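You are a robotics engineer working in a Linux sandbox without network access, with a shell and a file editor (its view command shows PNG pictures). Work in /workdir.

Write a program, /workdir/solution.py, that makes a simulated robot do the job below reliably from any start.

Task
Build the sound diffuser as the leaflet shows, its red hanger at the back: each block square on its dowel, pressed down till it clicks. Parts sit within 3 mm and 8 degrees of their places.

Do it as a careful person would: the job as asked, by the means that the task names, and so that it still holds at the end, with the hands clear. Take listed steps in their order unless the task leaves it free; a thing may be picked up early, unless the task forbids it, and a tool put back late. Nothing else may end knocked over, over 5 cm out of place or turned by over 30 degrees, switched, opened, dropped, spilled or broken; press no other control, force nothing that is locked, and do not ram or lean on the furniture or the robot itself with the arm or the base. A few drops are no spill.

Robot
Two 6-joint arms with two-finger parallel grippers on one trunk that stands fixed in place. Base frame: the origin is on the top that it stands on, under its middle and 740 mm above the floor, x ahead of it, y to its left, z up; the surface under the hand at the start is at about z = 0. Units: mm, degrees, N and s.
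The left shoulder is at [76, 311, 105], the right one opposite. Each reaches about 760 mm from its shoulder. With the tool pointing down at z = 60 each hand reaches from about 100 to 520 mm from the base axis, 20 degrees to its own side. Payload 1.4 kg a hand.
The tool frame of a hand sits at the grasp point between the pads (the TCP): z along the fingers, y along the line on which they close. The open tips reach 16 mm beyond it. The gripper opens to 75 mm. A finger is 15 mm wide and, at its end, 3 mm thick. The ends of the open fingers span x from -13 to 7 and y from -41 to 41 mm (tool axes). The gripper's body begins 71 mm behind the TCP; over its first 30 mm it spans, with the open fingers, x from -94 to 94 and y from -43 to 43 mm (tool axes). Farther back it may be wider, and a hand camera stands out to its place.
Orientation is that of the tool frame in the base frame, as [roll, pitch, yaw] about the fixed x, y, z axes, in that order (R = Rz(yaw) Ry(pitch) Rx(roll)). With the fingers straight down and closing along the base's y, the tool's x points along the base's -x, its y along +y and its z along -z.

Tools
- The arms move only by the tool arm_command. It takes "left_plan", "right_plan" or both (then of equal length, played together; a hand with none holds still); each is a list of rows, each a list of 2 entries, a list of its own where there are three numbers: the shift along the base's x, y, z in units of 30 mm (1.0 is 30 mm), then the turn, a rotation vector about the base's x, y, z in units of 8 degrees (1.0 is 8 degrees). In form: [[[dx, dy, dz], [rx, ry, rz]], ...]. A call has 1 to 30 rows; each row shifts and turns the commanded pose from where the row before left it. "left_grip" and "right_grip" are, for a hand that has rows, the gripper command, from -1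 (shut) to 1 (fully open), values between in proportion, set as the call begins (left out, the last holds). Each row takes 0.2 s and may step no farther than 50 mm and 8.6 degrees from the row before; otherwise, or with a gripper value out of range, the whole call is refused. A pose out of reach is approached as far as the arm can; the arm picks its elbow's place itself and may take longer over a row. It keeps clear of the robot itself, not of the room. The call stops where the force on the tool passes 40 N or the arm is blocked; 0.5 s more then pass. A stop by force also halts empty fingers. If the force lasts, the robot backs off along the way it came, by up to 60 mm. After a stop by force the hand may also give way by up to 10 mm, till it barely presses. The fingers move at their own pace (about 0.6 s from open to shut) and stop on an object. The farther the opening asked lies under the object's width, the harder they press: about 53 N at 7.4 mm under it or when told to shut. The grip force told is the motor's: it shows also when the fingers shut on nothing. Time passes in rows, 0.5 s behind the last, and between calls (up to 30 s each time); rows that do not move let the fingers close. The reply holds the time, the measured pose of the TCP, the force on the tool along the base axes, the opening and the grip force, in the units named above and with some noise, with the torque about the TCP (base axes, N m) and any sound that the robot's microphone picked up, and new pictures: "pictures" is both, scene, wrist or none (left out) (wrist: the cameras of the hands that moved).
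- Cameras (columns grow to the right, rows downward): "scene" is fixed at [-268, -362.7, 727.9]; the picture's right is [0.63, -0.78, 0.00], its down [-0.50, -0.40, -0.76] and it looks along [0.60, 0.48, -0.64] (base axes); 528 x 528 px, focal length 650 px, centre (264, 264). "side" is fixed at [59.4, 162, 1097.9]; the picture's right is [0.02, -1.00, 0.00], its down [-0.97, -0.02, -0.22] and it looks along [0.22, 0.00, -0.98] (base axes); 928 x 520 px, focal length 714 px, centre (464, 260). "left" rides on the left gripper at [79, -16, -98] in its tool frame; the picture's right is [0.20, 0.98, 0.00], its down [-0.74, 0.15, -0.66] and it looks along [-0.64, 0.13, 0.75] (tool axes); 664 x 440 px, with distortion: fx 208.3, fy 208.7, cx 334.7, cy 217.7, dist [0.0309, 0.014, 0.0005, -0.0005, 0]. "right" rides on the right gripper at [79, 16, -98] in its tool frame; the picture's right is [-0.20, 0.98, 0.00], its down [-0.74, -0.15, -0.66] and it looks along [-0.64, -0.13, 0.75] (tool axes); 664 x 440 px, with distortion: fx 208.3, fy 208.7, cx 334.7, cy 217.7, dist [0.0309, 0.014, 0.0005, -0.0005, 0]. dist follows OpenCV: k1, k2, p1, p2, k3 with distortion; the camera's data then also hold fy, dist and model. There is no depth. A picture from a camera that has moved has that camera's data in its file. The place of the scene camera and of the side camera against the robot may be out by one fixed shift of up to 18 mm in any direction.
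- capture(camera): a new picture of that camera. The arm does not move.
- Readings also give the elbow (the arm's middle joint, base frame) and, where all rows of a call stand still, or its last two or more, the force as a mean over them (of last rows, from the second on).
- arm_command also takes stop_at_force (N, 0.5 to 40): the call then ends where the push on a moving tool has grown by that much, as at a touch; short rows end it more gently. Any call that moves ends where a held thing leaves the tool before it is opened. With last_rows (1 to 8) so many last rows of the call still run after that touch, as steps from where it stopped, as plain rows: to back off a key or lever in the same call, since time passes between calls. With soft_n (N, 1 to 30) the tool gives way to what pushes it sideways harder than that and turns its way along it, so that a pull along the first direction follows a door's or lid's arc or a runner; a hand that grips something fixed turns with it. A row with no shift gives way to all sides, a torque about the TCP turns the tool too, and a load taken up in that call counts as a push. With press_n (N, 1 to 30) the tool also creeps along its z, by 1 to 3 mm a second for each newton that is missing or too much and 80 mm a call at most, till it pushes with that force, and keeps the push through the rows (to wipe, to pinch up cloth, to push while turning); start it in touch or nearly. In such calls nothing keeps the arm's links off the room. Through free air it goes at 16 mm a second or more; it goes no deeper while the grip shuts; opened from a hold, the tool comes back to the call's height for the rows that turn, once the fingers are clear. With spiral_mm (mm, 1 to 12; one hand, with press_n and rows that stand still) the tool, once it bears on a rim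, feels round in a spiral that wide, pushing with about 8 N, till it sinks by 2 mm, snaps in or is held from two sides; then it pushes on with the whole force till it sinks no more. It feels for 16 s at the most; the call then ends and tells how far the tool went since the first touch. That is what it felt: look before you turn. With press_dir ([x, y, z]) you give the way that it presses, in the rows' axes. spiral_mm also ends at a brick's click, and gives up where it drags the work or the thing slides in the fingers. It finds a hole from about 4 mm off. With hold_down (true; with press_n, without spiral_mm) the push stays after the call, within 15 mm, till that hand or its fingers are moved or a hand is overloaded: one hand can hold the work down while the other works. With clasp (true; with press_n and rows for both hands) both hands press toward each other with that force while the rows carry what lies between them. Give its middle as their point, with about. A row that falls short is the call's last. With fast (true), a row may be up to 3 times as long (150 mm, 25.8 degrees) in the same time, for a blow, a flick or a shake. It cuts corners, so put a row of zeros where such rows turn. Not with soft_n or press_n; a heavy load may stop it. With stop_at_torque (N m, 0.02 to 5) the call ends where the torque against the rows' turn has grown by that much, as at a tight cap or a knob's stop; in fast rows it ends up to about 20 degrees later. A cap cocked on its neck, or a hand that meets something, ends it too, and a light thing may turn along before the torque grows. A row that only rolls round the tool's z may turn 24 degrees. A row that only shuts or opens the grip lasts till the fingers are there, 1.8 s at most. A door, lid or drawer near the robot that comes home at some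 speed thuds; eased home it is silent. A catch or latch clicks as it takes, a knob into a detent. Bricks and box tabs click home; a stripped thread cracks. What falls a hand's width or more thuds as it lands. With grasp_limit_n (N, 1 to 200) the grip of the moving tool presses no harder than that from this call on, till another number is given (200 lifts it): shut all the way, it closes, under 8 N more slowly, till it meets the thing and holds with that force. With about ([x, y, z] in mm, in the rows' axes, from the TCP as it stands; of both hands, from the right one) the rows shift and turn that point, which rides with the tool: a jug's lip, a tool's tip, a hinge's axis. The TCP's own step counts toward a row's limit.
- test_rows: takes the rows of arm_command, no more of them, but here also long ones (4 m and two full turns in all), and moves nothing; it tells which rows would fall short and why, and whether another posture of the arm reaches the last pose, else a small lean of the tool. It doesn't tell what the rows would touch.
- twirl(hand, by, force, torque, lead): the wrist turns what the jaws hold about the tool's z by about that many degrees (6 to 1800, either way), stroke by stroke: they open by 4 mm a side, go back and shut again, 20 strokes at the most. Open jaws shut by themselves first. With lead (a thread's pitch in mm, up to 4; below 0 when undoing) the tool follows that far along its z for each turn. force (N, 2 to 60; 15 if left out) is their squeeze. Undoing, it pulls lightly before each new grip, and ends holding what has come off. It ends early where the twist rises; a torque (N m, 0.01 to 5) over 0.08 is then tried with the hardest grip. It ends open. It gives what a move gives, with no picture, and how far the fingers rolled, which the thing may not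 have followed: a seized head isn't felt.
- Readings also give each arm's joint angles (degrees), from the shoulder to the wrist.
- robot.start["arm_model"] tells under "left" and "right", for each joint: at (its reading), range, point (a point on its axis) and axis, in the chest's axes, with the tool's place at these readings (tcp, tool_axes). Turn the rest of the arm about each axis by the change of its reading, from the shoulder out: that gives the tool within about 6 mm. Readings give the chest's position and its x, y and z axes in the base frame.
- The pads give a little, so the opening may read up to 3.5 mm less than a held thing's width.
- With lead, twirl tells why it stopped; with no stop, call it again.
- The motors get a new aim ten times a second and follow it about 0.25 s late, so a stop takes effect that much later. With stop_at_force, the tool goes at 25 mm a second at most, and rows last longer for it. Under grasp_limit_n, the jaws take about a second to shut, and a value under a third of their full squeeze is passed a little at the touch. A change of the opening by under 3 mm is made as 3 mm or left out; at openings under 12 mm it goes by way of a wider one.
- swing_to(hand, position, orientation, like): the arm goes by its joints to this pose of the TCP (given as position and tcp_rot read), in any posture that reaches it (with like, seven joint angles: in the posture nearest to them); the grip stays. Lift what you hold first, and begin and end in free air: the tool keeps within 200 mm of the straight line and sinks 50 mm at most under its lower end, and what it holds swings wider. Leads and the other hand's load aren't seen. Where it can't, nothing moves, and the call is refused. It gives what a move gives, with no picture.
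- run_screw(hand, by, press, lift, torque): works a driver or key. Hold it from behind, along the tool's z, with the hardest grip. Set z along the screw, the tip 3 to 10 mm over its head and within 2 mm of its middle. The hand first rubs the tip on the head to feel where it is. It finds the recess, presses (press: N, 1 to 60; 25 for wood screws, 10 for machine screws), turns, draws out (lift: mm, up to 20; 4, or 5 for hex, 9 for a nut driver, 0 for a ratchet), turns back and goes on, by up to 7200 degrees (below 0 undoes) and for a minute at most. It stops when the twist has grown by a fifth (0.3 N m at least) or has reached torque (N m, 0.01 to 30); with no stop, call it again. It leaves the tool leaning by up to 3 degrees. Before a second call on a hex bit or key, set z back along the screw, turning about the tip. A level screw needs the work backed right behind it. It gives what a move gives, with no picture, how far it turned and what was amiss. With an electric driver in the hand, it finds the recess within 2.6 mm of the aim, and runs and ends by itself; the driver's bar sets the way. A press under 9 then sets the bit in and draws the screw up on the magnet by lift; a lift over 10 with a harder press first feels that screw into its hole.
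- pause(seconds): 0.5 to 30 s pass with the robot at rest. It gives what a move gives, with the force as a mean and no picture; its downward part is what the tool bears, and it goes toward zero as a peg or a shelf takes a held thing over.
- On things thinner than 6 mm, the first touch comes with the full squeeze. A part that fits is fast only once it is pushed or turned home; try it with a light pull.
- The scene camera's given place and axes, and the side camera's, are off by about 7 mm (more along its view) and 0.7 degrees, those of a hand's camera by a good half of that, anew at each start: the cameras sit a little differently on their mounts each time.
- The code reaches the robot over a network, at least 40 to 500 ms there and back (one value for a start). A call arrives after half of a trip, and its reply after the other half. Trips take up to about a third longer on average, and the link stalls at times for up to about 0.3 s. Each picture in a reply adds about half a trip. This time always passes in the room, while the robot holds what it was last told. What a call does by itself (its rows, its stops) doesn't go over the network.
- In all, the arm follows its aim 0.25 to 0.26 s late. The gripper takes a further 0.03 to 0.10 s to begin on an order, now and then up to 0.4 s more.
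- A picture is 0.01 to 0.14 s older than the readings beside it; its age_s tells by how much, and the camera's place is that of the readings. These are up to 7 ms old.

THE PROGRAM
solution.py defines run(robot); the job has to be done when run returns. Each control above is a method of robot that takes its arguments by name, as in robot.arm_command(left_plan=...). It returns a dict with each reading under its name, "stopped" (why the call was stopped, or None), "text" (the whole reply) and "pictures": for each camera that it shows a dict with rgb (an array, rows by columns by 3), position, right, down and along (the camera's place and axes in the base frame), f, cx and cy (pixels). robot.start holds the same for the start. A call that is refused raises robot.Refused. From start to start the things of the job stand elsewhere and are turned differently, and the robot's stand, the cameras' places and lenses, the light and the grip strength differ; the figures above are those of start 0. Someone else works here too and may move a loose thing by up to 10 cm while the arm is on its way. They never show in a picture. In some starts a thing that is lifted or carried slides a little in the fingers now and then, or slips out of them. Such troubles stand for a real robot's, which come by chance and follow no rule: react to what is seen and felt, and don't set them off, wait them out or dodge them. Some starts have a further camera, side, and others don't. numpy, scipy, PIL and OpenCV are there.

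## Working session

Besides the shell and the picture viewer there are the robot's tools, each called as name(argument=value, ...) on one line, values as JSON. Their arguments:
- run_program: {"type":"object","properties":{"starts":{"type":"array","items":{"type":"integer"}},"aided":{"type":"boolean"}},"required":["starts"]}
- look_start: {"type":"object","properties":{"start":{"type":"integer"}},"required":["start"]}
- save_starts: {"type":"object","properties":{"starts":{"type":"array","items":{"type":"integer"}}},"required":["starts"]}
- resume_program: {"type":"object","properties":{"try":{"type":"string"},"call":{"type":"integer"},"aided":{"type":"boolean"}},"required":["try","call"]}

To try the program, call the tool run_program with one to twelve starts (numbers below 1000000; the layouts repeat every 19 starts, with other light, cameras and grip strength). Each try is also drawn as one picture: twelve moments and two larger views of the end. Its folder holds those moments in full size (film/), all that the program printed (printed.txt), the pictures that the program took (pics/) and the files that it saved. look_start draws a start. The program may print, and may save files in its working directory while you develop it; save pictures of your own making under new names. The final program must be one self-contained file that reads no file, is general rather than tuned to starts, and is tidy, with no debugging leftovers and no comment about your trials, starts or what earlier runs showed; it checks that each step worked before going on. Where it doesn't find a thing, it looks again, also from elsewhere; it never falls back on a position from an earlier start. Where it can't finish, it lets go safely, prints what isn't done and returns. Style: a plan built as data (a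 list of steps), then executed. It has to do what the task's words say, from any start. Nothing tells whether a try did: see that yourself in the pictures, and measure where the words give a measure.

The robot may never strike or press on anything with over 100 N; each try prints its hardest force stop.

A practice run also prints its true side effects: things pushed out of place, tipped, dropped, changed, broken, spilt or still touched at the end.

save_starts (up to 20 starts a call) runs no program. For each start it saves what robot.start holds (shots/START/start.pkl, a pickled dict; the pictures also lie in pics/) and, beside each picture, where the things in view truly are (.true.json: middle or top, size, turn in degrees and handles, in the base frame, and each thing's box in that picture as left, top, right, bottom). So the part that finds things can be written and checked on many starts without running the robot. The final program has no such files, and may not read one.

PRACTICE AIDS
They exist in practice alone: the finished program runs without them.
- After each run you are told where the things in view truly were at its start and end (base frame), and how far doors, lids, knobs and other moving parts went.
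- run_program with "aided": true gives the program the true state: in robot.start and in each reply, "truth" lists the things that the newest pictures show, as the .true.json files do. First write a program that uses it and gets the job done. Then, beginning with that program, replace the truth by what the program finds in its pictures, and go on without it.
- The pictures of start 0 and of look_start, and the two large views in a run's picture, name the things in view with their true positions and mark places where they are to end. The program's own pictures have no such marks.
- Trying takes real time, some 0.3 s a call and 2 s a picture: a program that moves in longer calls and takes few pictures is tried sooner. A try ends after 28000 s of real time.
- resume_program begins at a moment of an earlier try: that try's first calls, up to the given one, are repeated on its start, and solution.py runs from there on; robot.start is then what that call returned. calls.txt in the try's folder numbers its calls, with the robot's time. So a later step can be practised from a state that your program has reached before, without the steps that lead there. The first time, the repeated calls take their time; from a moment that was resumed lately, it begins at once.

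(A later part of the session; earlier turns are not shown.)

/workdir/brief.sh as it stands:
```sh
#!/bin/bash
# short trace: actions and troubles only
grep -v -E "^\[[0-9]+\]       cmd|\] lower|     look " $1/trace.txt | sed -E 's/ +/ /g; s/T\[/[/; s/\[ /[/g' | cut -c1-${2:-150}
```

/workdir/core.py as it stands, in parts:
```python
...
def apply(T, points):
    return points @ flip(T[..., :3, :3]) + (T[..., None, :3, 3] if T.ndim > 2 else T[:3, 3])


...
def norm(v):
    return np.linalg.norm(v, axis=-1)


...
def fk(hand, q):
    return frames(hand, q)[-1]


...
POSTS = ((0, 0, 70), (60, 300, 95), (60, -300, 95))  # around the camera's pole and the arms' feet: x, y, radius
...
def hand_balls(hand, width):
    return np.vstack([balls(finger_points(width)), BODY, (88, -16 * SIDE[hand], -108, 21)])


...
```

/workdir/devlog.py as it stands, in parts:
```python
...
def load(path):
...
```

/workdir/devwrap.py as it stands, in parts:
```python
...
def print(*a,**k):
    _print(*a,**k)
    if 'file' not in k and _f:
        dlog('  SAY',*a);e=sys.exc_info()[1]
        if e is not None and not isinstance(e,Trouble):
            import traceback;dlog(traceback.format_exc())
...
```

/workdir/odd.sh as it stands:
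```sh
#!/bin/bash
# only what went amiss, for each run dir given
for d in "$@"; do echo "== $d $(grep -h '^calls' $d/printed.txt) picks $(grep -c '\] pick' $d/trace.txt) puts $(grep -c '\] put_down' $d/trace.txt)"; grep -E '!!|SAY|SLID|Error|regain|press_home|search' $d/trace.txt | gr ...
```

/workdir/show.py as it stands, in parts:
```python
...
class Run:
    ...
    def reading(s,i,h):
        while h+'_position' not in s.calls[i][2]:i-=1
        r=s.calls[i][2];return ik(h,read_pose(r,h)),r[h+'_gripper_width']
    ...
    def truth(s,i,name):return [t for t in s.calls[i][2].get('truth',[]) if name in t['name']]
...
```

run_program(starts=[0,7,18,1,2,3], aided=true)

```text
start 0: the program ran to its end; ended at 1430 s after 613 calls; force stops 0; side effects: none; picture: runs/015_start0/film.png
truly, at the start (base frame, mm): diffuser panel middle [294.0, 184.0, 14.0], turned -90.0 degrees; brown diffuser block middle [439.0, 539.0, 51.0], turned -88.0 degrees; brown diffuser block middle [450.0, -12.0, 51.0], turned -82.0 degrees; brown diffuser block middle [439.0, 465.0, 51.0], turned -86.0 degrees; brown diffuser block middle [453.0, -86.0, 51.0], turned -92.0 degrees; brown diffuser block middle [439.0, 391.0, 51.0], turned -93.0 degrees; blue diffuser block middle [428.0, -252.0, 20.0], turned 0.0 degrees; blue diffuser block middle [391.0, 628.0, 20.0], turned -3.0 degrees; blue diffuser block middle [376.0, -15.0, 41.0], turned -83.0 degrees; blue diffuser block middle [365.0, 465.0, 41.0], turned -86.0 degrees; orange diffuser block middle [379.0, -89.0, 31.0], turned -88.0 degrees; orange diffuser block middle [375.0, 397.0, 26.0], turned 7.0 degrees; orange diffuser block middle [382.0, -163.0, 31.0], turned -91.0 degrees; orange diffuser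 block middle [278.0, 620.0, 20.0], turned 133.0 degrees; cream diffuser block middle [302.0, -18.0, 21.0], turned -89.0 degrees; cream diffuser block middle [291.0, 465.0, 21.0], turned -90.0 degrees
truly, at the end (base frame, mm): 
set_blocks: something isn't where it was
set_blocks: the right arm was stopped: stopped in row 7 (right hand): the held thing left the tool; the commanded pose is now the measured one
set_blocks: the right arm was stopped: stopped in row 13 (right hand): the held thing left the tool; the commanded pose is now the measured one
set_blocks: the left arm was stopped: stopped in row 22 (left hand): the held thing left the tool; the commanded pose is now the measured one
set_blocks: the orange block doesn't rest as it seemed to
set_blocks: the orange block doesn't rest as it seemed to
set_blocks: the orange block doesn't rest as it seemed to
set_blocks: the left arm was stopped: stopped in row 7 (left hand): the held thing left the tool; the commanded pose is now the measured one
set_blocks: something isn't where it was
set_blocks: something isn't where it was
set_blocks: something isn't where it was
set_blocks: something isn't where it was
set_blocks: something isn't where it was
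Not done: setting the orange blocks; setting the blue blocks; setting the brown blocks; looking the work over
calls 613 cpu 105 seated 7 home 7 heading -91.1

start 7: the program ran to its end; ended at 1329 s after 661 calls; force stops 0; side effects: df block8 is still touched; picture: runs/015_start7/film.png
truly, at the start (base frame, mm): diffuser panel middle [288.0, 189.0, 14.0], turned 30.0 degrees; brown diffuser block middle [439.0, 539.0, 51.0], turned -88.0 degrees; brown diffuser block middle [439.0, -31.0, 51.0], turned -84.0 degrees; brown diffuser block middle [437.0, 462.0, 26.0], turned -89.0 degrees; brown diffuser block middle [439.0, -105.0, 51.0], turned -94.0 degrees; brown diffuser block middle [439.0, 391.0, 51.0], turned -93.0 degrees; blue diffuser block middle [410.0, -174.0, 26.0], turned 13.0 degrees; blue diffuser block middle [390.0, 628.0, 20.0], turned -174.0 degrees; blue diffuser block middle [348.0, -27.0, 26.0], turned 163.0 degrees; blue diffuser block middle [369.0, 483.0, 26.0], turned -5.0 degrees; orange diffuser block middle [365.0, -105.0, 31.0], turned -90.0 degrees; orange diffuser block middle [365.0, 391.0, 31.0], turned -93.0 degrees; orange diffuser block middle [284.0, -251.0, 20.0], turned -169.0 degrees; orange diffuser block middle [304.0, 624.0, 20.0], turned 15.0 degrees; cream diffuser block middle [291.0, -31.0, 21.0], turned -91.0 degrees; cream diffuser block middle [291.0, 465.0, 21.0], turned -90.0 degrees
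truly, at the end (base frame, mm): diffuser panel middle [293.0, 186.0, 14.0], turned -91.0 degrees; brown diffuser block middle [439.0, 539.0, 51.0], turned -88.0 degrees; brown diffuser block middle [439.0, -31.0, 51.0], turned -84.0 degrees; brown diffuser block middle [437.0, 462.0, 26.0], turned -81.0 degrees; brown diffuser block middle [439.0, -105.0, 51.0], turned -94.0 degrees; brown diffuser block middle [439.0, 391.0, 51.0], turned -93.0 degrees; blue diffuser block middle [320.0, 123.0, 49.0], turned -1.0 degrees; blue diffuser block middle [390.0, 628.0, 20.0], turned -174.0 degrees; blue diffuser block middle [279.0, 165.0, 49.0], turned 179.0 degrees; blue diffuser block middle [43.0, 87.0, 448.0], turned -168.0 degrees; orange diffuser block middle [236.0, 82.0, 39.0], turned 0.0 degrees; orange diffuser block middle [237.0, 166.0, 39.0], turned -91.0 degrees; orange diffuser block middle [321.0, 165.0, 39.0], turned -1.0 degrees; orange diffuser block middle [280.0, 291.0, 39.0], turned -91.0 degrees; cream diffuser block middle [279.0, 207.0, 29.0], turned -90.0 degrees; cream diffuser block middle [238.0, 250.0, 29.0], turned 179.0 degrees
set_blocks: the cream block doesn't rest as it seemed to
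set_blocks: something isn't where it was
set_blocks: something isn't where it was
set_blocks: the right arm was stopped: out of reach
set_blocks: there is no clear way
set_blocks: there is no clear way
set_blocks: there is no clear way
set_blocks: there is no clear way
set_blocks: there is no clear way
set_blocks: there is no clear way
set_blocks: there is no clear way
set_blocks: there is no clear way
set_blocks: there is no clear way
set_blocks: there is no clear way
set_blocks: there is no clear way
Not done: setting the blue blocks; setting the brown blocks; looking the work over
finish: there is no clear way
finish: there is no clear way
finish: there is no clear way
finish: there is no clear way
finish: there is no clear way
finish: there is no clear way
finish: there is no clear way
finish: there is no clear way
finish: there is no clear way
finish: there is no clear way
finish: there is no clear way
finish: there is no clear way
calls 661 cpu 203 seated 11 home 11 heading -89.3

start 18: the program ran to its end; ended at 1446 s after 689 calls; force stops 0; side effects: none; picture: runs/015_start18/film.png
truly, at the start (base frame, mm): diffuser panel middle [310.0, 180.0, 14.0], turned -30.0 degrees; brown diffuser block middle [439.0, 539.0, 51.0], turned -88.0 degrees; brown diffuser block middle [439.0, -31.0, 51.0], turned -84.0 degrees; brown diffuser block middle [439.0, 465.0, 51.0], turned -86.0 degrees; brown diffuser block middle [439.0, -105.0, 51.0], turned -94.0 degrees; brown diffuser block middle [439.0, 391.0, 51.0], turned -93.0 degrees; blue diffuser block middle [458.0, -253.0, 20.0], turned 2.0 degrees; blue diffuser block middle [379.0, 614.0, 20.0], turned -5.0 degrees; blue diffuser block middle [365.0, -31.0, 41.0], turned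 -86.0 degrees; blue diffuser block middle [365.0, 465.0, 41.0], turned -86.0 degrees; orange diffuser block middle [365.0, -105.0, 31.0], turned -90.0 degrees; orange diffuser block middle [365.0, 391.0, 31.0], turned -93.0 degrees; orange diffuser block middle [344.0, -268.0, 20.0], turned -77.0 degrees; orange diffuser block middle [272.0, 617.0, 20.0], turned -119.0 degrees; cream diffuser block middle [309.0, -37.0, 21.0], turned -9.0 degrees; cream diffuser block middle [291.0, 465.0, 21.0], turned -90.0 degrees
truly, at the end (base frame, mm): diffuser panel middle [319.0, 171.0, 14.0], turned -91.0 degrees; brown diffuser block middle [439.0, 539.0, 51.0], turned -88.0 degrees; brown diffuser block middle [262.0, 109.0, 59.0], turned -1.0 degrees; brown diffuser block middle [306.0, 234.0, 59.0], turned -91.0 degrees; brown diffuser block middle [304.0, 66.0, 59.0], turned -91.0 degrees; brown diffuser block middle [347.0, 192.0, 59.0], turned 180.0 degrees; blue diffuser block middle [305.0, 150.0, 49.0], turned -1.0 degrees; blue diffuser block middle [263.0, 193.0, 49.0], turned -1.0 degrees; blue diffuser block middle [346.0, 108.0, 49.0], turned 179.0 degrees; blue diffuser block middle [348.0, 276.0, 49.0], turned -91.0 degrees; orange diffuser block middle [262.0, 67.0, 39.0], turned -1.0 degrees; orange diffuser block middle [263.0, 151.0, 39.0], turned -91.0 degrees; orange diffuser block middle [347.0, 150.0, 39.0], turned 0.0 degrees; orange diffuser block middle [306.0, 276.0, 39.0], turned 179.0 degrees; cream diffuser block middle [305.0, 192.0, 29.0], turned -1.0 degrees; cream diffuser block middle [264.0, 235.0, 29.0], turned 179.0 degrees
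set_blocks: the left arm was stopped: out of reach
set_blocks: there is no clear way
set_blocks: there is no clear way
set_blocks: there is no clear way
set_blocks: the left arm was stopped: out of reach
set_blocks: there is no clear way
set_blocks: there is no clear way
set_blocks: there is no clear way
set_blocks: no brown block can be picked up
set_blocks: no brown block can be picked up
set_blocks: no brown block can be picked up
set_blocks: no brown block can be picked up
set_blocks: no brown block can be picked up
set_blocks: no brown block can be picked up
set_blocks: no brown block can be picked up
set_blocks: no brown block can be picked up
set_blocks: no brown block can be picked up
set_blocks: no brown block can be picked up
set_blocks: no brown block can be picked up
set_blocks: no brown block can be picked up
Not done: setting the brown blocks; looking the work over
calls 689 cpu 132 seated 17 home 17 heading -90.5

start 1: the program ran to its end; ended at 131 s after 59 calls; force stops 0; side effects: none; picture: runs/015_start1/film.png
truly, at the start (base frame, mm): diffuser panel middle [266.0, 280.0, 14.0], turned -179.0 degrees; brown diffuser block middle [389.0, 589.0, 51.0], turned -88.0 degrees; brown diffuser block middle [389.0, 19.0, 51.0], turned -84.0 degrees; brown diffuser block middle [389.0, 515.0, 51.0], turned -86.0 degrees; brown diffuser block middle [389.0, -55.0, 51.0], turned -94.0 degrees; brown diffuser block middle [389.0, 441.0, 51.0], turned -93.0 degrees; blue diffuser block middle [389.0, -129.0, 41.0], turned -85.0 degrees; blue diffuser block middle [344.0, 678.0, 20.0], turned 21.0 degrees; blue diffuser block middle [315.0, 19.0, 41.0], turned -86.0 degrees; blue diffuser block middle [315.0, 515.0, 41.0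], turned -86.0 degrees; orange diffuser block middle [321.0, -98.0, 26.0], turned 14.0 degrees; orange diffuser block middle [315.0, 441.0, 31.0], turned -93.0 degrees; orange diffuser block middle [281.0, -217.0, 20.0], turned 63.0 degrees; orange diffuser block middle [266.0, 590.0, 26.0], turned -155.0 degrees; cream diffuser block middle [241.0, 19.0, 21.0], turned -91.0 degrees; cream diffuser block middle [243.0, 500.0, 21.0], turned -173.0 degrees
truly, at the end (base frame, mm): diffuser panel middle [260.0, 210.0, 14.0], turned -145.0 degrees; brown diffuser block middle [389.0, 589.0, 51.0], turned -88.0 degrees; brown diffuser block middle [389.0, 19.0, 51.0], turned -84.0 degrees; brown diffuser block middle [389.0, 515.0, 51.0], turned -86.0 degrees; brown diffuser block middle [389.0, -55.0, 51.0], turned -94.0 degrees; brown diffuser block middle [389.0, 441.0, 51.0], turned -93.0 degrees; blue diffuser block middle [389.0, -129.0, 41.0], turned -85.0 degrees; blue diffuser block middle [344.0, 678.0, 20.0], turned 21.0 degrees; blue diffuser block middle [315.0, 19.0, 41.0], turned -86.0 degrees; blue diffuser block middle [315.0, 515.0, 41.0], turned -86.0 degrees; orange diffuser block middle [321.0, -98.0, 26.0], turned 14.0 degrees; orange diffuser block middle [315.0, 441.0, 31.0], turned -93.0 degrees; orange diffuser block middle [281.0, -217.0, 20.0], turned 63.0 degrees; orange diffuser block middle [266.0, 590.0, 26.0], turned -155.0 degrees; cream diffuser block middle [241.0, 19.0, 21.0], turned -91.0 degrees; cream diffuser block middle [243.0, 500.0, 21.0], turned -173.0 degrees
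turn_panel: the panel is out of reach
turn_panel: the panel is out of reach
turn_panel: the panel is out of reach
turn_panel: the panel is out of reach
turn_panel: the panel is out of reach
turn_panel: the panel is out of reach
turn_panel: the panel is out of reach
turn_panel: the panel is out of reach
turn_panel: the panel is out of reach
turn_panel: the panel is out of reach
turn_panel: the panel is out of reach
turn_panel: the panel is out of reach
Not done: turning the hanger to the back; setting the cream blocks; setting the orange blocks; setting the blue blocks; setting the brown blocks; looking the work over
calls 59 cpu 19 seated 0 home 0 heading -145.0

start 2: the program ran to its end; ended at 1290 s after 648 calls; force stops 0; side effects: none; picture: runs/015_start2/film.png
truly, at the start (base frame, mm): diffuser panel middle [296.0, 206.0, 14.0], turned -179.0 degrees; brown diffuser block middle [414.0, 624.0, 20.0], turned 171.0 degrees; brown diffuser block middle [439.0, -31.0, 51.0], turned -85.0 degrees; brown diffuser block middle [439.0, 465.0, 51.0], turned -86.0 degrees; brown diffuser block middle [439.0, -105.0, 51.0], turned -94.0 degrees; brown diffuser block middle [439.0, 391.0, 51.0], turned -93.0 degrees; blue diffuser block middle [439.0, -179.0, 41.0], turned -85.0 degrees; blue diffuser block middle [365.0, 539.0, 41.0], turned -97.0 degrees; blue diffuser block middle [365.0, -31.0, 41.0], turned -86.0 degrees; blue diffuser block middle [365.0, 465.0, 41.0], turned -86.0 degrees; orange diffuser block middle [365.0, -105.0, 31.0], turned -90.0 degrees; orange diffuser block middle [365.0, 391.0, 31.0], turned -93.0 degrees; orange diffuser block middle [420.0, -268.0, 20.0], turned 66.0 degrees; orange diffuser block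 middle [291.0, 539.0, 31.0], turned -93.0 degrees; cream diffuser block middle [291.0, -31.0, 21.0], turned -91.0 degrees; cream diffuser block middle [288.0, 478.0, 21.0], turned 96.0 degrees
truly, at the end (base frame, mm): diffuser panel middle [277.0, 175.0, 14.0], turned -92.0 degrees; brown diffuser block middle [414.0, 624.0, 20.0], turned 171.0 degrees; brown diffuser block middle [219.0, 114.0, 59.0], turned -92.0 degrees; brown diffuser block middle [164.0, 467.0, 45.0], turned 156.0 degrees; brown diffuser block middle [259.0, 71.0, 59.0], turned -92.0 degrees; brown diffuser block middle [306.0, 195.0, 59.0], turned 179.0 degrees; blue diffuser block middle [303.0, 111.0, 49.0], turned -92.0 degrees; blue diffuser block middle [222.0, 198.0, 49.0], turned 178.0 degrees; blue diffuser block middle [262.0, 154.0, 49.0], turned -92.0 degrees; blue diffuser block middle [309.0, 279.0, 49.0], turned -91.0 degrees; orange diffuser block middle [217.0, 72.0, 39.0], turned -2.0 degrees; orange diffuser block middle [220.0, 156.0, 39.0], turned -92.0 degrees; orange diffuser block middle [304.0, 153.0, 39.0], turned 178.0 degrees; orange diffuser block middle [267.0, 280.0, 39.0], turned 178.0 degrees; cream diffuser block middle [264.0, 196.0, 29.0], turned -92.0 degrees; cream diffuser block middle [223.0, 240.0, 29.0], turned -92.0 degrees
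set_blocks: no brown block can be picked up
set_blocks: no brown block can be picked up
set_blocks: no brown block can be picked up
set_blocks: no brown block can be picked up
set_blocks: no brown block can be picked up
set_blocks: no brown block can be picked up
set_blocks: no brown block can be picked up
set_blocks: no brown block can be picked up
set_blocks: no brown block can be picked up
set_blocks: no brown block can be picked up
set_blocks: no brown block can be picked up
set_blocks: no brown block can be picked up
Not done: setting the brown blocks; looking the work over
calls 648 cpu 135 seated 16 home 16 heading -90.2

start 3: the program ran to its end; ended at 1239 s after 599 calls; force stops 0; side effects: none; picture: runs/015_start3/film.png
truly, at the start (base frame, mm): diffuser panel middle [277.0, 211.0, 14.0], turned 164.0 degrees; brown diffuser block middle [430.0, 548.0, 51.0], turned -71.0 degrees; brown diffuser block middle [423.0, -3.0, 51.0], turned -87.0 degrees; brown diffuser block middle [439.0, 465.0, 51.0], turned -86.0 degrees; brown diffuser block middle [419.0, -77.0, 51.0], turned -97.0 degrees; brown diffuser block middle [439.0, 391.0, 51.0], turned -93.0 degrees; blue diffuser block middle [459.0, -269.0, 20.0], turned -9.0 degrees; blue diffuser block middle [342.0, 531.0, 26.0], turned 10.0 degrees; blue diffuser block middle [349.0, 0.0, 41.0], turned -88.0 degrees; blue diffuser block middle [365.0, 465.0, 41.0], turned -86.0 degrees; orange diffuser block middle [345.0, -73.0, 31.0], turned -93.0 degrees; orange diffuser block middle [365.0, 391.0, 31.0], turned -93.0 degrees; orange diffuser block middle [369.0, -242.0, 20.0], turned -101.0 degrees; orange diffuser block middle [326.0, 628.0, 20.0], turned -36.0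 degrees; cream diffuser block middle [275.0, 4.0, 21.0], turned -94.0 degrees; cream diffuser block middle [304.0, 460.0, 21.0], turned -180.0 degrees
truly, at the end (base frame, mm): diffuser panel middle [305.0, 197.0, 14.0], turned -90.0 degrees; brown diffuser block middle [430.0, 548.0, 51.0], turned -70.0 degrees; brown diffuser block middle [423.0, -3.0, 51.0], turned -87.0 degrees; brown diffuser block middle [439.0, 465.0, 51.0], turned -86.0 degrees; brown diffuser block middle [419.0, -77.0, 51.0], turned -97.0 degrees; brown diffuser block middle [439.0, 391.0, 51.0], turned -93.0 degrees; blue diffuser block middle [459.0, -269.0, 20.0], turned -9.0 degrees; blue diffuser block middle [342.0, 531.0, 26.0], turned 13.0 degrees; blue diffuser block middle [349.0, 0.0, 41.0], turned -88.0 degrees; blue diffuser block middle [365.0, 465.0, 41.0], turned -86.0 degrees; orange diffuser block middle [249.0, 92.0, 39.0], turned 0.0 degrees; orange diffuser block middle [249.0, 176.0, 39.0], turned -90.0 degrees; orange diffuser block middle [333.0, 176.0, 39.0], turned 0.0 degrees; orange diffuser block middle [18.0, 513.0, 20.0], turned 0.0 degrees; cream diffuser block middle [291.0, 218.0, 29.0], turned -90.0 degrees; cream diffuser block middle [249.0, 260.0, 29.0], turned 90.0 degrees
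set_blocks: the orange block doesn't rest as it seemed to
set_blocks: the fingers didn't close on the orange block
set_blocks: the fingers didn't close on the orange block
set_blocks: the fingers didn't close on the orange block
set_blocks: something isn't where it was
set_blocks: the fingers didn't close on the orange block
set_blocks: something isn't where it was
set_blocks: something isn't where it was
set_blocks: something isn't where it was
set_blocks: something isn't where it was
set_blocks: the fingers didn't close on the orange block
set_blocks: the fingers didn't close on the orange block
Not done: setting the orange blocks; setting the blue blocks; setting the brown blocks; looking the work over
calls 599 cpu 106 seated 8 home 8 heading -90.3
```

```bash
cd /workdir && ./brief.sh runs/015_start0 130 | head -120
```

```text
[36] find <16>
[36] pick cream#1|[274.3 -253.4 15. ]s6.0 right [273.6 -253.3 31.1]t10y-3
[38] SAY set_blocks: something isn't where it was
[38] recover
[40] regain
[40] search ([275.1 -253.2 0. ]) (0 -60 60 -100 100 30) 2
[44] find ( )
[44] pick cream#1|[217. -304.3 15.2]s5.2 right [216.9 -305.9 31.1]t15y84
[53] insert cream#1(hand)[3.8 0. 15.3]s6.0 (0 5)
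[55] SLID [-2.2 0. -1.8 0. 0.7 -0. ]
[56] !! insert -> False
[56] put_down cream#1(hand)[1.6 0. 13.6]s6.0 [180. -56. 15.]t-180y-158
[63] pick cream#8|[316. -113.1 21.2]s6.0 right [314.3 -113.1 37.1]t15y4
[70] insert cream#8(hand)[2.8 0. 17. ]s6.0 (0 5)
[86] pick cream#1|[178.7 -57.4 15. ]s6.0 left [178.1 -55.9 30.9]t15y-67
[94] insert cream#1(hand)[2.9 0. 16. ]s6.0 (1 4)
[111] pick cream#13|[298.6 -20.3 21.5]s6.0 left [297.8 -20.2 37.5]t10y1
[118] insert cream#13(hand)[2.5 0. 16.7]s6.0 (1 2)
[133] pick cream#10|[293.3 390.3 21.6]s6.0 left [292.6 390.2 37.6]t10y6
[140] insert cream#10(hand)[2.9 0. 16.4]s6.0 (0 1)
[158] pick cream#5|[294.2 464.9 21.5]s6.0 left [292.5 464.9 37.4]t15y-1
[165] insert cream#5(hand)[3.2 0. 15.8]s6.0 (2 1)
[180] pick orange#6|[377. -167.3 31.2]s6.0 right [376.8 -169.7 46. ]t20y88
[188] insert orange#6(hand)[3.2 0. 15. ]s6.0 (2 5)
[189] SAY set_blocks: the right arm was stopped: stopped in row 7 (right hand): the held thing left the tool; the commanded pose i
[189] recover
[190] regain
[190] search ([348.1 -76.6 0. ]) (0 -60 60 -100 100 30) 2
[194] find ( )
[194] pick orange#6|[379.6 -145.7 30.9]s0.0 right [379.4 -149.7 45.1]t30y88
[202] insert orange#6(hand)[3.5 0. 14.4]s1.2 (2 5)
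[221] !! lower -> False
[238] pick orange#17|[375.3 -92.8 31.1]s6.0 right [371.9 -92.8 45.6]t25y1
[247] insert orange#17(hand)[4. 0. 13.9]s6.0 (2 3)
[273] pick orange#15_[378.3 396. 26.2]s6.0 left [356.5 390.2 36.6]t46y14
[282] put_down orange#15(hand)[-8.4 0. 23.6]s6.0 [252. -320. 20.]t90y90
[291] pick orange#15_[250.6 -322.7 20. ]s6.0 right [250.6 -334.9 30.1]t-40y-90
[301] put_down orange#15(hand)[2.5 0. 15.4]s6.0 [156. -20. 25.]t-180y-158
[303] SAY set_blocks: the right arm was stopped: stopped in row 13 (right hand): the held thing left the tool; the commanded pose 
[303] recover
[304] regain
[304] search ([161.6 -23.9 0. ]) (0 -60 60 -100 100 30) 2
[310] find ( )
[313] pick orange#15_[142.4 -139.8 21.4]s3.8 right [143.3 -141.7 35. ]t-10y110
[320] put_down orange#15(hand)[-4.6 0. 12.8]s3.8 [252. -296. 20.]t90y-90
[328] pick orange#15_[249.7 -296.2 20. ]s5.7 left [249.7 -278.8 30.6]t45y-90
[339] put_down orange#15(hand)[1.6 0. 22.9]s6.0 [96. 496. 25.]t-180y-135
[347] pick orange#15|[94.3 496.6 25. ]s6.0 left [95.4 495.4 39.9]t15y134
[357] insert orange#15(hand)[0.3 0. 12.6]s6.0 (0 3)
[358] SAY set_blocks: the left arm was stopped: stopped in row 22 (left hand): the held thing left the tool; the commanded pose is
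[358] recover
[359] regain
[359] search ([329.2 307.1 0. ]) (0 -60 60 -100 100 30) 2
[363] find ( )
[367] pick orange#15_[320.3 341. 28.2]s0.7 left [312.2 349.4 38.8]t-37y127
[370] SAY set_blocks: the orange block doesn't rest as it seemed to
[370] recover
[372] regain
[372] search ([320.4 340.8 0. ]) (0 -60 60 -100 100 30) 2
[376] find ( )
[380] pick orange#15_[322.3 340.9 26.2]s0.6 left [309.3 353.7 33.9]t52y-47
[382] SAY set_blocks: the orange block doesn't rest as it seemed to
[382] recover
[384] regain
[384] search ([322.3 341. 0. ]) (0 -60 60 -100 100 30) 2
[388] find ( )
[392] pick orange#15_[322.5 341.2 24.7]s0.6 left [309.7 353.7 35.4]t-38y134
[401] put_down orange#15(hand)[7.7 0. 19. ]s0.6 [180. -104. 25.]t-180y180
[409] pick orange#15|[180.8 -105.9 25. ]s0.6 left [180.8 -104.3 39.9]t15y-90
[411] SAY set_blocks: the orange block doesn't rest as it seemed to
[411] recover
[413] regain
[413] search ([180.8 -105.9 0. ]) (0 -60 60 -100 100 30) 2
[417] find ( )
[419] pick orange#15_[181.6 -99. 20.4]s2.5 left [182.3 -87.1 27.8]t49y-94
[427] put_down orange#15(hand)[-5.3 0. 14.3]s4.2 [12. 484. 25.]t-180y180
[435] pick orange#15|[6.4 483.5 25. ]s6.0 left [8. 483.5 39.9]t15y180
[443] insert orange#15(hand)[1.6 0. 15.5]s6.0 (0 3)
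[444] SAY set_blocks: the left arm was stopped: stopped in row 7 (left hand): the held thing left the tool; the commanded pose is 
[444] recover
[445] regain
[445] search ([-11.4 524.4 0. ]) (0 -60 60 -100 100 30) 2
[450] find ( )
[455] find ( )
[459] find ( )
[459] search <14> (25 -35) 7
[475] find <7>
[491] find <8>
[493] regain
[493] search ([460.3 -473.6 0. ]) (0 -60 60 -100 100 30) 2
[497] find ( )
[499] regain
[499] search ([542.4 -470. 0. ]) (0 -60 60 -100 100 30) 2
[503] find ( )
[507] pick orange#15_[558.5 -472.2 23.2]s0.0 right [550.9 -472.9 36.7]t21y7
[509] SAY set_blocks: something isn't where it was
[509] recover
[511] regain
[511] search ([558.5 -472.2 0. ]) (0 -60 60 -100 100 30) 2
[515] find ( )
[520] find ( )
[525] find ( )
[525] search <14> (25 -35) 7
[542] find <7>
[558] find <8>
[577] find <8>
[577] pick orange#15|[506.3 -468.4 26.3]s0.0 right [502.2 -469.4 40.5]t30y14
[580] SAY set_blocks: something isn't where it was
[580] recover
[582] regain
[582] search ([506.3 -468.4 0. ]) (0 -60 60 -100 100 30) 2
[586] find ( )
[590] pick orange#15_[558.4 -469. 23.1]s0.0 right [552.4 -468.4 33.9]t43y3
[592] SAY set_blocks: something isn't where it was
[592] recover
[594] regain
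[594] search ([558.4 -469. 0. ]) (0 -60 60 -100 100 30) 2
[598] find ( )
[598] pick orange#15|[446.4 -472.5 28.6]s0.0 right [442.1 -473.9 42.6]t32y19
[600] SAY set_blocks: something isn't where it was
```

View /workdir/runs/015_start0/film.png

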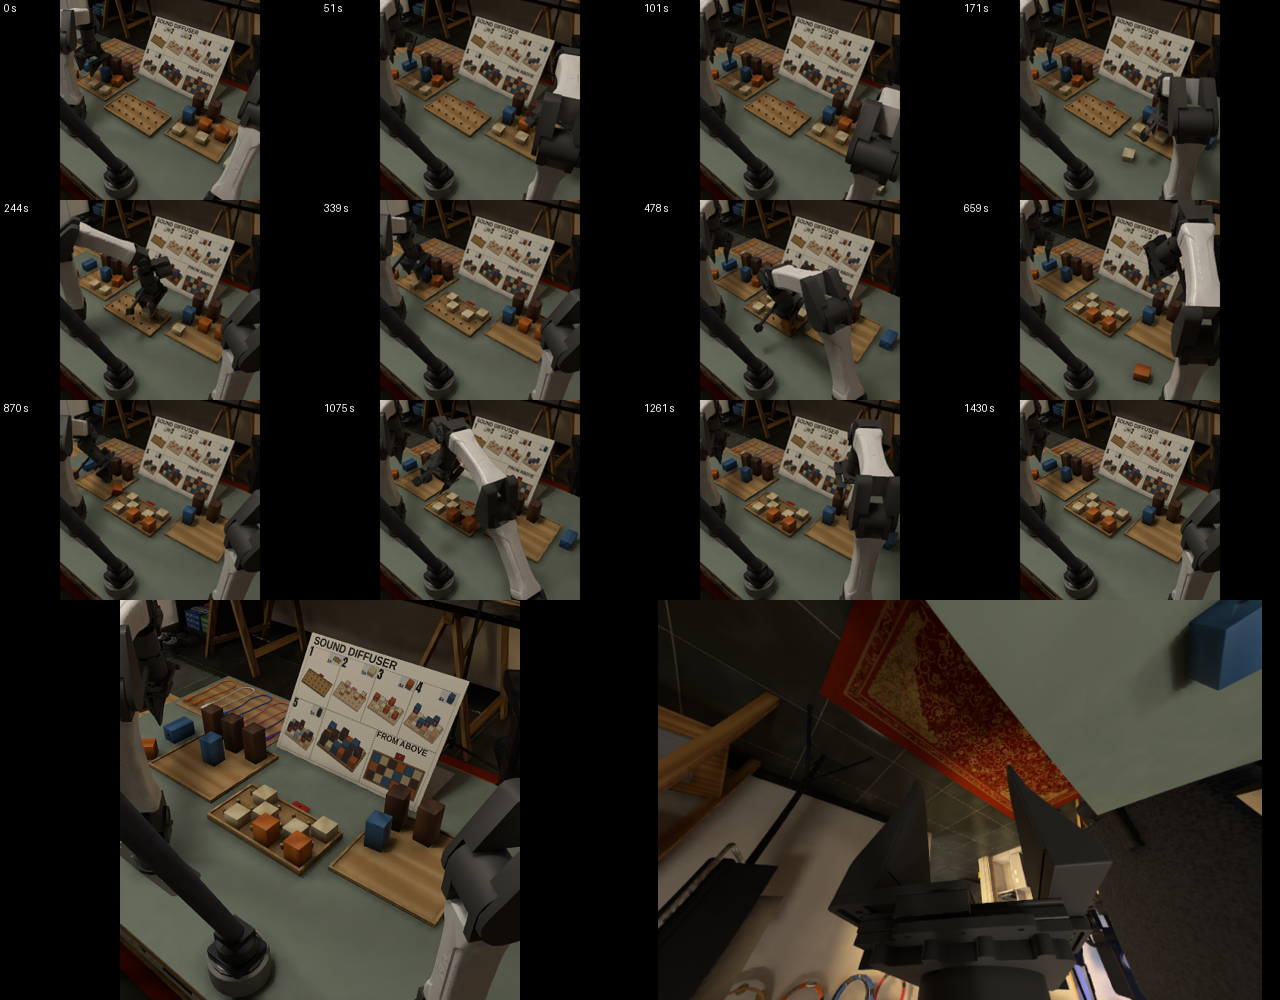

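```bash
cd /workdir && export OMP_NUM_THREADS=1 && cat > t36.py <<'E'
from show import *
R=Run(sys.argv[1])
def line(i):
    n,k,r=R.calls[i]
    if n!='arm_command':return print(i,n)
    h='left' if 'left_plan' in k else 'right';P=np.array(k[h+'_plan'])
    print(i,h,'rows',len(P),'maxstep',(30*norm(P[:,0])).max().round(),(8*norm(P[:,1])).max().round(1),'t',r['clock'],'p',r[h+'_position'],'w',r[h+'_gripper_width'],'g',r[h+'_grasp_force'],'F',r[h+'_wrist_force'],r.get('heard') or '',(r['stopped'] or '')[:60])
for a in sys.argv[2:]:
    lo,hi=map(int,a.split('-'))
    for i in range(lo,hi+1):line(i)
    print()
E
python3 t36.py runs/015_start0 186-190 299-304 355-359 441-445 51-55; python3 - <<'E'
from show import *
R=Run('runs/015_start0')
for i in (192,194,306,308,361,363,369,447,449):
    for j in range(i,i+3):
        if R.calls[j][0]=='capture':
            print(j,[(np.array(t.get('middle',t.get('centre'))),t.get('turn',t.get('yaw')),t.get('tilt')) for t in R.truth(j,'orange')]);break
print(R.calls[192][2].get('truth',[None])[0])
E
```

```text
186 right rows 4 maxstep 6.0 1.3 t 395.5 p [382.0, -158.1, 47.2] w 64.1 g 0.0 F [-2.5, -1.0, 0.5]  
187 right rows 4 maxstep 0.0 0.0 t 397.3 p [382.0, -157.9, 47.2] w 39.2 g 52.6 F [-2.0, -0.3, 0.0]  
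188 right rows 4 maxstep 19.0 1.6 t 398.9 p [380.6, -158.1, 74.8] w 39.2 g 53.0 F [-0.7, -0.9, -0.8]  
189 right rows 17 maxstep 36.0 1.7 t 400.9 p [352.0, -65.7, 156.3] w 0.0 g 39.9 F [-1.2, -0.1, -0.7] thud stopped in row 7 (right hand): the held thing left the tool;
190 right rows 3 maxstep 0.0 0.0 t 402.3 p [351.7, -65.9, 156.5] w 0.0 g 39.5 F [-0.7, 0.6, -0.4]  

299 right rows 4 maxstep 10.0 1.6 t 618.9 p [253.8, -334.2, 28.6] w 64.1 g 0.1 F [0.7, -0.4, 0.6]  
300 right rows 4 maxstep 0.0 0.0 t 620.6 p [254.0, -333.9, 28.7] w 39.2 g 52.8 F [0.1, -1.5, 1.7]  
301 right rows 4 maxstep 21.0 1.9 t 622.2 p [256.7, -335.9, 60.1] w 39.2 g 53.1 F [-0.3, -0.5, -0.7]  
302 right rows 30 maxstep 26.0 6.3 t 629.1 p [275.8, -130.4, 197.4] w 39.2 g 52.8 F [1.9, -0.7, 0.7]  
303 right rows 22 maxstep 33.0 5.7 t 632.5 p [164.3, -26.1, 222.5] w 0.0 g 39.0 F [1.3, 0.5, 0.9] thud stopped in row 13 (right hand): the held thing left the tool
304 right rows 3 maxstep 0.0 0.0 t 633.9 p [164.9, -25.9, 222.4] w 0.0 g 38.9 F [-0.5, 0.5, 0.4]  

355 left rows 4 maxstep 9.0 2.4 t 772.5 p [94.0, 495.3, 36.6] w 64.1 g 0.1 F [-0.7, -0.1, -0.1]  
356 left rows 4 maxstep 0.0 0.0 t 774.3 p [93.9, 495.1, 36.4] w 39.2 g 53.0 F [0.3, -1.5, 3.1]  
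357 left rows 4 maxstep 21.0 1.4 t 776.0 p [94.2, 494.6, 68.2] w 39.2 g 53.2 F [1.0, 0.8, -1.4]  
358 left rows 30 maxstep 26.0 5.9 t 781.2 p [326.7, 305.9, 121.2] w 0.0 g 37.1 F [-0.9, -0.1, -1.2]  stopped in row 22 (left hand): the held thing left the tool;
359 left rows 3 maxstep 0.0 0.0 t 782.5 p [326.5, 306.4, 121.2] w 0.0 g 36.8 F [-0.4, 0.2, 0.2]  

441 left rows 4 maxstep 6.0 1.8 t 997.0 p [4.5, 480.7, 39.8] w 64.1 g 0.0 F [0.1, 1.3, 0.4]  
442 left rows 4 maxstep 0.0 0.0 t 998.9 p [4.4, 481.1, 39.8] w 39.2 g 52.6 F [0.6, 2.7, 0.9]  
443 left rows 4 maxstep 17.0 0.4 t 1000.5 p [5.1, 479.6, 70.6] w 39.2 g 53.0 F [-0.7, 1.4, -1.1]  
444 left rows 30 maxstep 25.0 6.0 t 1002.7 p [-9.7, 522.6, 212.7] w 0.0 g 36.4 F [0.5, -1.5, -1.3] thud stopped in row 7 (left hand): the held thing left the tool; 
445 left rows 3 maxstep 0.0 0.0 t 1004.1 p [-9.4, 521.8, 212.0] w 0.0 g 36.2 F [-0.7, 0.2, -0.5]  

51 right rows 4 maxstep 15.0 3.6 t 134.4 p [228.3, -297.9, 29.0] w 51.8 g 0.0 F [0.5, -0.4, 0.0]  
52 right rows 4 maxstep 0.0 0.0 t 136.2 p [229.0, -297.2, 30.0] w 39.2 g 53.5 F [1.0, 0.0, -0.5]  
53 right rows 4 maxstep 12.0 0.9 t 137.8 p [228.8, -297.3, 59.3] w 39.2 g 53.5 F [-0.2, -0.2, -0.8]  
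54 right rows 26 maxstep 36.0 5.0 t 143.9 p [318.9, 88.7, 79.9] w 39.2 g 53.0 F [2.2, 2.3, 0.6]  
55 capture

192 [(array([379., -89.,  31.]), -88.0, 0), (array([375., 397.,  26.]), 8.0, 90), (array([ 384., -142.,   31.]), -91.0, 0), (array([278., 620.,  20.]), 133.0, 90)]
194 [(array([379., -89.,  31.]), -88.0, 0), (array([375., 397.,  26.]), 8.0, 90), (array([ 384., -142.,   31.]), -91.0, 0), (array([278., 620.,  20.]), 133.0, 90)]
307 [(array([237., 163.,  39.]), 0.0, 0), (array([ 148., -140.,   20.]), 111.0, 90), (array([237.,  79.,  39.]), 180.0, 0), (array([278., 620.,  20.]), 133.0, 90)]
310 [(array([237., 163.,  39.]), 0.0, 0), (array([ 148., -140.,   20.]), 111.0, 90), (array([237.,  79.,  39.]), 180.0, 0), (array([278., 620.,  20.]), 133.0, 90)]
361 [(array([237., 163.,  39.]), 0.0, 0), (array([318., 342.,  35.]), 42.0, 27), (array([237.,  79.,  39.]), 180.0, 0), (array([278., 620.,  20.]), 133.0, 90)]
363 [(array([237., 163.,  39.]), 0.0, 0), (array([318., 342.,  35.]), 42.0, 27), (array([237.,  79.,  39.]), 180.0, 0), (array([278., 620.,  20.]), 133.0, 90)]
370 [(array([237., 163.,  39.]), 0.0, 0), (array([318., 342.,  35.]), 42.0, 27), (array([237.,  79.,  39.]), 180.0, 0), (array([278., 620.,  20.]), 133.0, 90)]
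448 []
450 []
{'name': 'diffuser panel', 'centre': [294.0, 184.0, 14.0], 'size': [266.0, 168.0, 28.0], 'yaw': -90.0, 'tilt': 0, 'foot_top_z': [0.0, 28.0]}
```

```bash
cd /workdir && N=14 ./odd.sh runs/015_start{7,18,2,3}; grep -c "lower" runs/015_start*/trace.txt; grep -c "lower -> False" runs/015_start*/trace.txt
```

```text
== runs/015_start7 calls 661 cpu 203 seated 11 home 11 heading -89.3 picks 25 puts 33
[79] !! lower -> False
[99] SAY set_blocks: the cream block doesn't rest as it seemed to
[101] regain
[101] search ([294.6 -99.5 0. ]) (0 -60 60 -100 100 30) 2
[128] !! lower -> False
[398] !! lower -> False
[416] !! lower -> False
[427] !! lower -> False
[430] !! insert -> False
[481] !! pick -> False
[500] SAY set_blocks: something isn't where it was
[502] regain
[502] search ([275.7 194.3 -0. ]) (0 -60 60 -100 100 30) 2
[508] SAY set_blocks: something isn't where it was
== runs/015_start18 calls 689 cpu 132 seated 17 home 17 heading -90.5 picks 23 puts 14
[282] SAY set_blocks: the left arm was stopped: out of reach
[283] SAY set_blocks: there is no clear way
[284] SAY set_blocks: there is no clear way
[285] SAY set_blocks: there is no clear way
[289] SAY set_blocks: the left arm was stopped: out of reach
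[290] SAY set_blocks: there is no clear way
[291] SAY set_blocks: there is no clear way
[292] SAY set_blocks: there is no clear way
[676] SAY set_blocks: no brown block can be picked up
[678] SAY set_blocks: no brown block can be picked up
[679] SAY set_blocks: no brown block can be picked up
[680] SAY set_blocks: no brown block can be picked up
[681] SAY set_blocks: no brown block can be picked up
[682] SAY set_blocks: no brown block can be picked up
== runs/015_start2 calls 648 cpu 135 seated 16 home 16 heading -90.2 picks 19 puts 3
[635] SAY set_blocks: no brown block can be picked up
[637] SAY set_blocks: no brown block can be picked up
[638] SAY set_blocks: no brown block can be picked up
[639] SAY set_blocks: no brown block can be picked up
[640] SAY set_blocks: no brown block can be picked up
[641] SAY set_blocks: no brown block can be picked up
[642] SAY set_blocks: no brown block can be picked up
[643] SAY set_blocks: no brown block can be picked up
[644] SAY set_blocks: no brown block can be picked up
[645] SAY set_blocks: no brown block can be picked up
[646] SAY set_blocks: no brown block can be picked up
[647] SAY set_blocks: no brown block can be picked up
[647] SAY Not done: setting the brown blocks; looking the work over
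== runs/015_start3 calls 599 cpu 106 seated 8 home 8 heading -90.3 picks 23 puts 3
[68] !! lower -> False
[77] !! lower -> False
[89] !! lower -> False
[92] !! insert -> False
[116] !! lower -> False
[348] SAY set_blocks: the orange block doesn't rest as it seemed to
[350] regain
[350] search ([12.5 517.2 0. ]) (0 -60 60 -100 100 30) 2
[358] search <14> (25 -35) 7
[412] regain
[412] search ([532.8 -474.4 0. ]) (0 -60 60 -100 100 30) 2
[427] SAY set_blocks: the fingers didn't close on the orange block
[429] regain
[429] search ([425.7 -472.5 0. ]) (0 -60 60 -100 100 30) 2
runs/015_start0/trace.txt:9
runs/015_start1/trace.txt:0
runs/015_start18/trace.txt:17
runs/015_start2/trace.txt:17
runs/015_start3/trace.txt:16
runs/015_start7/trace.txt:21
runs/015_start0/trace.txt:1
runs/015_start1/trace.txt:0
runs/015_start18/trace.txt:0
runs/015_start2/trace.txt:0
runs/015_start3/trace.txt:4
runs/015_start7/trace.txt:5
```

```bash
cd /workdir && export OMP_NUM_THREADS=1 && cat t25.py mkworld.py; ./brief.sh runs/015_start18 140 | sed -n '/\[25[0-9]\]/,/\[31[0-9]\]/p' | head -40;  ./brief.sh runs/015_start7 140 | sed -n '/\[43[0-9]\]/,$p' | head -60
```

```text
from mkworld import *
for f in FILES:
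    L,V,w=fitted(f);room=Room(w)
    for v in V:w.observe(v);room.learn(v)
    t=time.time();h,T=panel_stroke(room);P=T[-1]@inv(T[0])@w.panel.pose
    print(f,w.panel.pose[:2,3],round(heading(w.panel.pose)),'->',h,len(T),P[:2,3],round(heading(P)),round(time.time()-t,1))
    for b in w.blocks:b.pose=None
    t=time.time();found=detect_blocks(room,V)
    for v in V:w.absorb(v,[w.panel]+w.loose())
    from t10 import compare
    print('   ',len(found),compare(w,L[0][2]['truth']),round(time.time()-t,1))
from dv import *
# fits each survey dataset and stores (world state) for quick reuse
def fitted(f):
    L=load(f);V=views_of(L);w=World()
    name='tmp/w_'+f.split('/')[1]+'.pkl'
    import os
    if os.path.exists(name):
        w.restore(pickle.load(open(name,'rb')))
    else:
        Vs={h:[v for v in V if v.hand==h] for h in HANDS}
        for h in HANDS:w.learn_mount(Vs[h])
        w.find_panel(Vs['left']);[w.calibrate(Vs[h]) for h in HANDS]
        detect_blocks(w,V)
        for v in sorted(V,key=lambda v:norm(v.pose[:2,3]-w.panel.pose[:2,3])):w.absorb(v,[w.panel]+w.loose())
        pickle.dump(w.state(),open(name,'wb'))
    return L,V,w
FILES=sorted(glob.glob('runs/00[78]_*/log.pkl'))
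[255] insert orange#3(hand)[3.7 0. 24.9]s6.0 (2 3)
[273] pick orange#17_[275.8 623.6 19.5]s6.0 left [261.4 613.8 30.1]t45y34
[280] put_down orange#17(hand)[-4.9 0. 19.7]s6.0 [156. 136. 25.]t-180y180
[282] SAY set_blocks: the left arm was stopped: out of reach
[282] recover
[283] put_down orange#17(hand)[-4.9 0. 19.7]s6.0 [168. 460. 25.]t-180y-113
[283] SAY set_blocks: there is no clear way
[283] recover
[284] put_down orange#17(hand)[-4.9 0. 19.7]s6.0 [168. 460. 25.]t-180y-135
[284] SAY set_blocks: there is no clear way
[284] recover
[285] put_down orange#17(hand)[-4.9 0. 19.7]s6.0 [84. 88. 25.]t-180y-135
[285] SAY set_blocks: there is no clear way
[285] recover
[286] put_down orange#17(hand)[-4.9 0. 19.7]s6.0 [156. 136. 25.]t-180y180
[289] SAY set_blocks: the left arm was stopped: out of reach
[289] recover
[290] put_down orange#17(hand)[-5.4 0. 19.3]s6.0 [108. -116. 25.]t-180y-158
[290] SAY set_blocks: there is no clear way
[290] recover
[291] put_down orange#17(hand)[-5.4 0. 19.3]s6.0 [168. 460. 25.]t-180y-113
[291] SAY set_blocks: there is no clear way
[291] recover
[292] put_down orange#17(hand)[-5.4 0. 19.3]s6.0 [108. -116. 25.]t-180y-158
[292] SAY set_blocks: there is no clear way
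[292] recover
[293] put_down orange#17(hand)[-5.4 0. 19.3]s6.0 [168. 460. 25.]t-180y-158
[301] pick orange#17|[165.7 460.9 25. ]s6.0 left [166.3 459.4 39.9]t15y112
[309] insert orange#17(hand)[3.1 0. 15.9]s6.0 (1 0)
[333] pick blue#4_[470.8 -249.7 19.1]s6.0 right [456. -250.1 33.1]t5y2
[342] put_down blue#4(hand)[-14.6 0. 13.7]s6.0 [252. -308. 20.]t90y90
[350] pick blue#4_[248.9 -306.9 20. ]s6.0 right [248.9 -328.4 30.9]t-35y-90
[357] put_down blue#4(hand)[10.7 0. 21.4]s6.0 [156. 52. 35.]t-180y-158
[366] pick blue#14|[374.6 -27.1 41.6]s6.0 left [371.2 -27. 66. ]t25y5
[376] insert blue#14(hand)[7.4 0. 24. ]s6.0 (0 4)
[393] pick blue#4|[156. 49.1 34.9]s6.0 left [154.5 53. 59. ]t30y-68
[400] insert blue#4(hand)[8.8 0. 24.2]s4.9 (1 3)
[422] pick blue#9|[371.2 470.5 41.3]s6.0 left [368.4 470.3 66. ]t21y4
[429] insert blue#9(hand)[7. 0. 24.8]s6.0 (0 0)
[460] pick blue#0_[384.6 622.1 19.1]s6.0 left [368.1 623.6 32.9]t15y-5
[430] !! insert -> False
[430] put_down orange#17(hand)[1.1 0.2 14.7]s6.0 [156. -8. 25.]t-180y-158
[437] pick orange#17|[155.9 -6. 25. ]s6.0 left [155.3 -4.6 39.9]t15y-67
[444] insert orange#17(hand)[3.6 0. 15.3]s6.0 (1 0)
[462] pick blue#4_[416.5 -165.6 25.3]s6.0 right [396.8 -168. 37.4]t35y8
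[471] put_down blue#4(hand)[-8.8 0. 22.6]s6.0 [156. -8. 20.]t90y-68
[479] pick blue#14_[350.5 -16.5 26.2]s6.0 right [329.8 -14.9 37.5]t40y-3
[481] !! pick -> False
[481] pick blue#14_[332.3 -77.1 26.1]s6.0 left [310.9 -77. 36.7]t45y1
[489] put_down blue#14(hand)[-6.5 0. 23. ]s6.0 [144. 472. 35.]t-180y180
[497] pick blue#4_[155.7 -0.5 20. ]s6.0 left [147.4 19.1 30.6]t45y-67
[500] SAY set_blocks: something isn't where it was
[500] recover
[502] regain
[502] search ([275.7 194.3 -0. ]) (0 -60 60 -100 100 30) 2
[506] find ( )
[506] pick blue#4_[158.8 -2.2 20.1]s6.0 left [150.7 17.6 30.7]t45y-67
[508] SAY set_blocks: something isn't where it was
[508] recover
[510] regain
[510] search ([277. 194.9 0. ]) (0 -60 60 -100 100 30) 2
[514] find ( )
[514] pick blue#4_[159.3 -2.7 20.1]s6.0 left [151.4 16.4 31.4]t40y-67
[521] put_down blue#4(hand)[-8.9 0. 23.4]s6.0 [432. 112. 35.]t-180y180
[529] pick blue#4|[432.7 111.7 35. ]s6.0 left [430.3 111.7 59.7]t20y0
[538] insert blue#4(hand)[7.6 0. 25.2]s6.0 (0 4)
[560] pick blue#14|[147.3 472.4 35. ]s6.0 left [143.2 472.3 59.1]t30y1
[568] insert blue#14(hand)[8.3 0. 24.3]s5.5 (1 3)
[602] pick blue#9_[361.5 494.7 25.7]s6.0 left [344.7 494.5 39.3]t16y0
[610] put_down blue#9(hand)[-11.5 0. 17.9]s6.0 [156. -8. 20.]t90y113
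[619] pick blue#9_[155.5 -7. 20. ]s6.0 right [163.4 -26.1 31.4]t40y112
[628] put_down blue#9(hand)[-7.9 0. 21.9]s6.0 [168. -128. 35.]t-180y180
[629] SAY set_blocks: the right arm was stopped: out of reach
[629] recover
[630] put_down blue#9(hand)[-7.9 0. 21.9]s6.0 [168. -104. 35.]t-180y-158
[630] SAY set_blocks: there is no clear way
[630] recover
[631] put_down blue#9(hand)[-7.9 0. 21.9]s6.0 [168. -104. 35.]t-180y-135
[631] SAY set_blocks: there is no clear way
[631] recover
[632] put_down blue#9(hand)[-7.9 0. 21.9]s6.0 [156. -8. 35.]t-180y-113
[632] SAY set_blocks: there is no clear way
[632] recover
[633] put_down blue#9(hand)[-7.9 0. 21.9]s6.0 [120. 64. 35.]t-180y-135
[633] SAY set_blocks: there is no clear way
[633] recover
[634] put_down blue#9(hand)[-7.9 0. 21.9]s6.0 [156. -8. 35.]t-180y-135
[634] SAY set_blocks: there is no clear way
[634] recover
[635] put_down blue#9(hand)[-7.9 0. 21.9]s6.0 [168. -104. 35.]t-180y-113
[635] SAY set_blocks: there is no clear way
[635] recover
[636] put_down blue#9(hand)[-7.9 0. 21.9]s6.0 [168. -104. 35.]t-180y-158
[636] SAY set_blocks: there is no clear way
[636] recover
[637] put_down blue#9(hand)[-7.9 0. 21.9]s6.0 [96. -68. 35.]t-180y-135
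[637] SAY set_blocks: there is no clear way
[637] recover
[638] put_down blue#9(hand)[-7.9 0. 21.9]s6.0 [168. -104. 35.]t-180y-135
[638] SAY set_blocks: there is no clear way
```

```bash
cd /workdir && export OMP_NUM_THREADS=1 && cat > t37.py <<'E'
from show import *
for f,ii in (('runs/015_start18',(281,282,288,289)),('runs/015_start7',(629,630,631,632))):
    R=Run(f)
    for i in ii:
        n,k,r=R.calls[i];h='left' if 'left_plan' in k else 'right';q=R.reading(i,h)[0];b=hand_balls(h,40);P=apply(fk(h,q),b[:,:3])
        print(i,h,len(k[h+'_plan']),r[h+'_position'],q,'post',[round((norm(P[:,:2]-(x,y))-b[:,3]).min()) for x,y,_ in POSTS],[l[50:] for l in r['text'].split('\n') if 'reach' in l])
import pickle
S=pickle.load(open('shots/0/start.pkl','rb'));print(S['arm_model']['left'])
E
python3 t37.py
```

```text
281 left 30 [252.4, 231.8, 118.1] [-39.5 -17.3  33.   67.   13.7  45.4] post [218, 120, 445] []
282 left 26 [145.5, 147.2, 82.6] [-110.8   -9.6   52.4   68.2   38.6   61.9] post [100, 103, 394] ["rm can: row 23 (row 23: the arm would meet the robot's body; short by 4.0 mm and 0.0 degrees)"]Traceback (most recent call last):
  File "/workdir/t37.py", line 6, in <module>
    print(i,h,len(k[h+'_plan']),r[h+'_position'],q,'post',[round((norm(P[:,:2]-(x,y))-b[:,3]).min()) for x,y,_ in POSTS],[l[50:] for l in r['text'].split('\n') if 'reach' in l])
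                  ~^^^^^^^^^^^
KeyError: 'right_plan'
```

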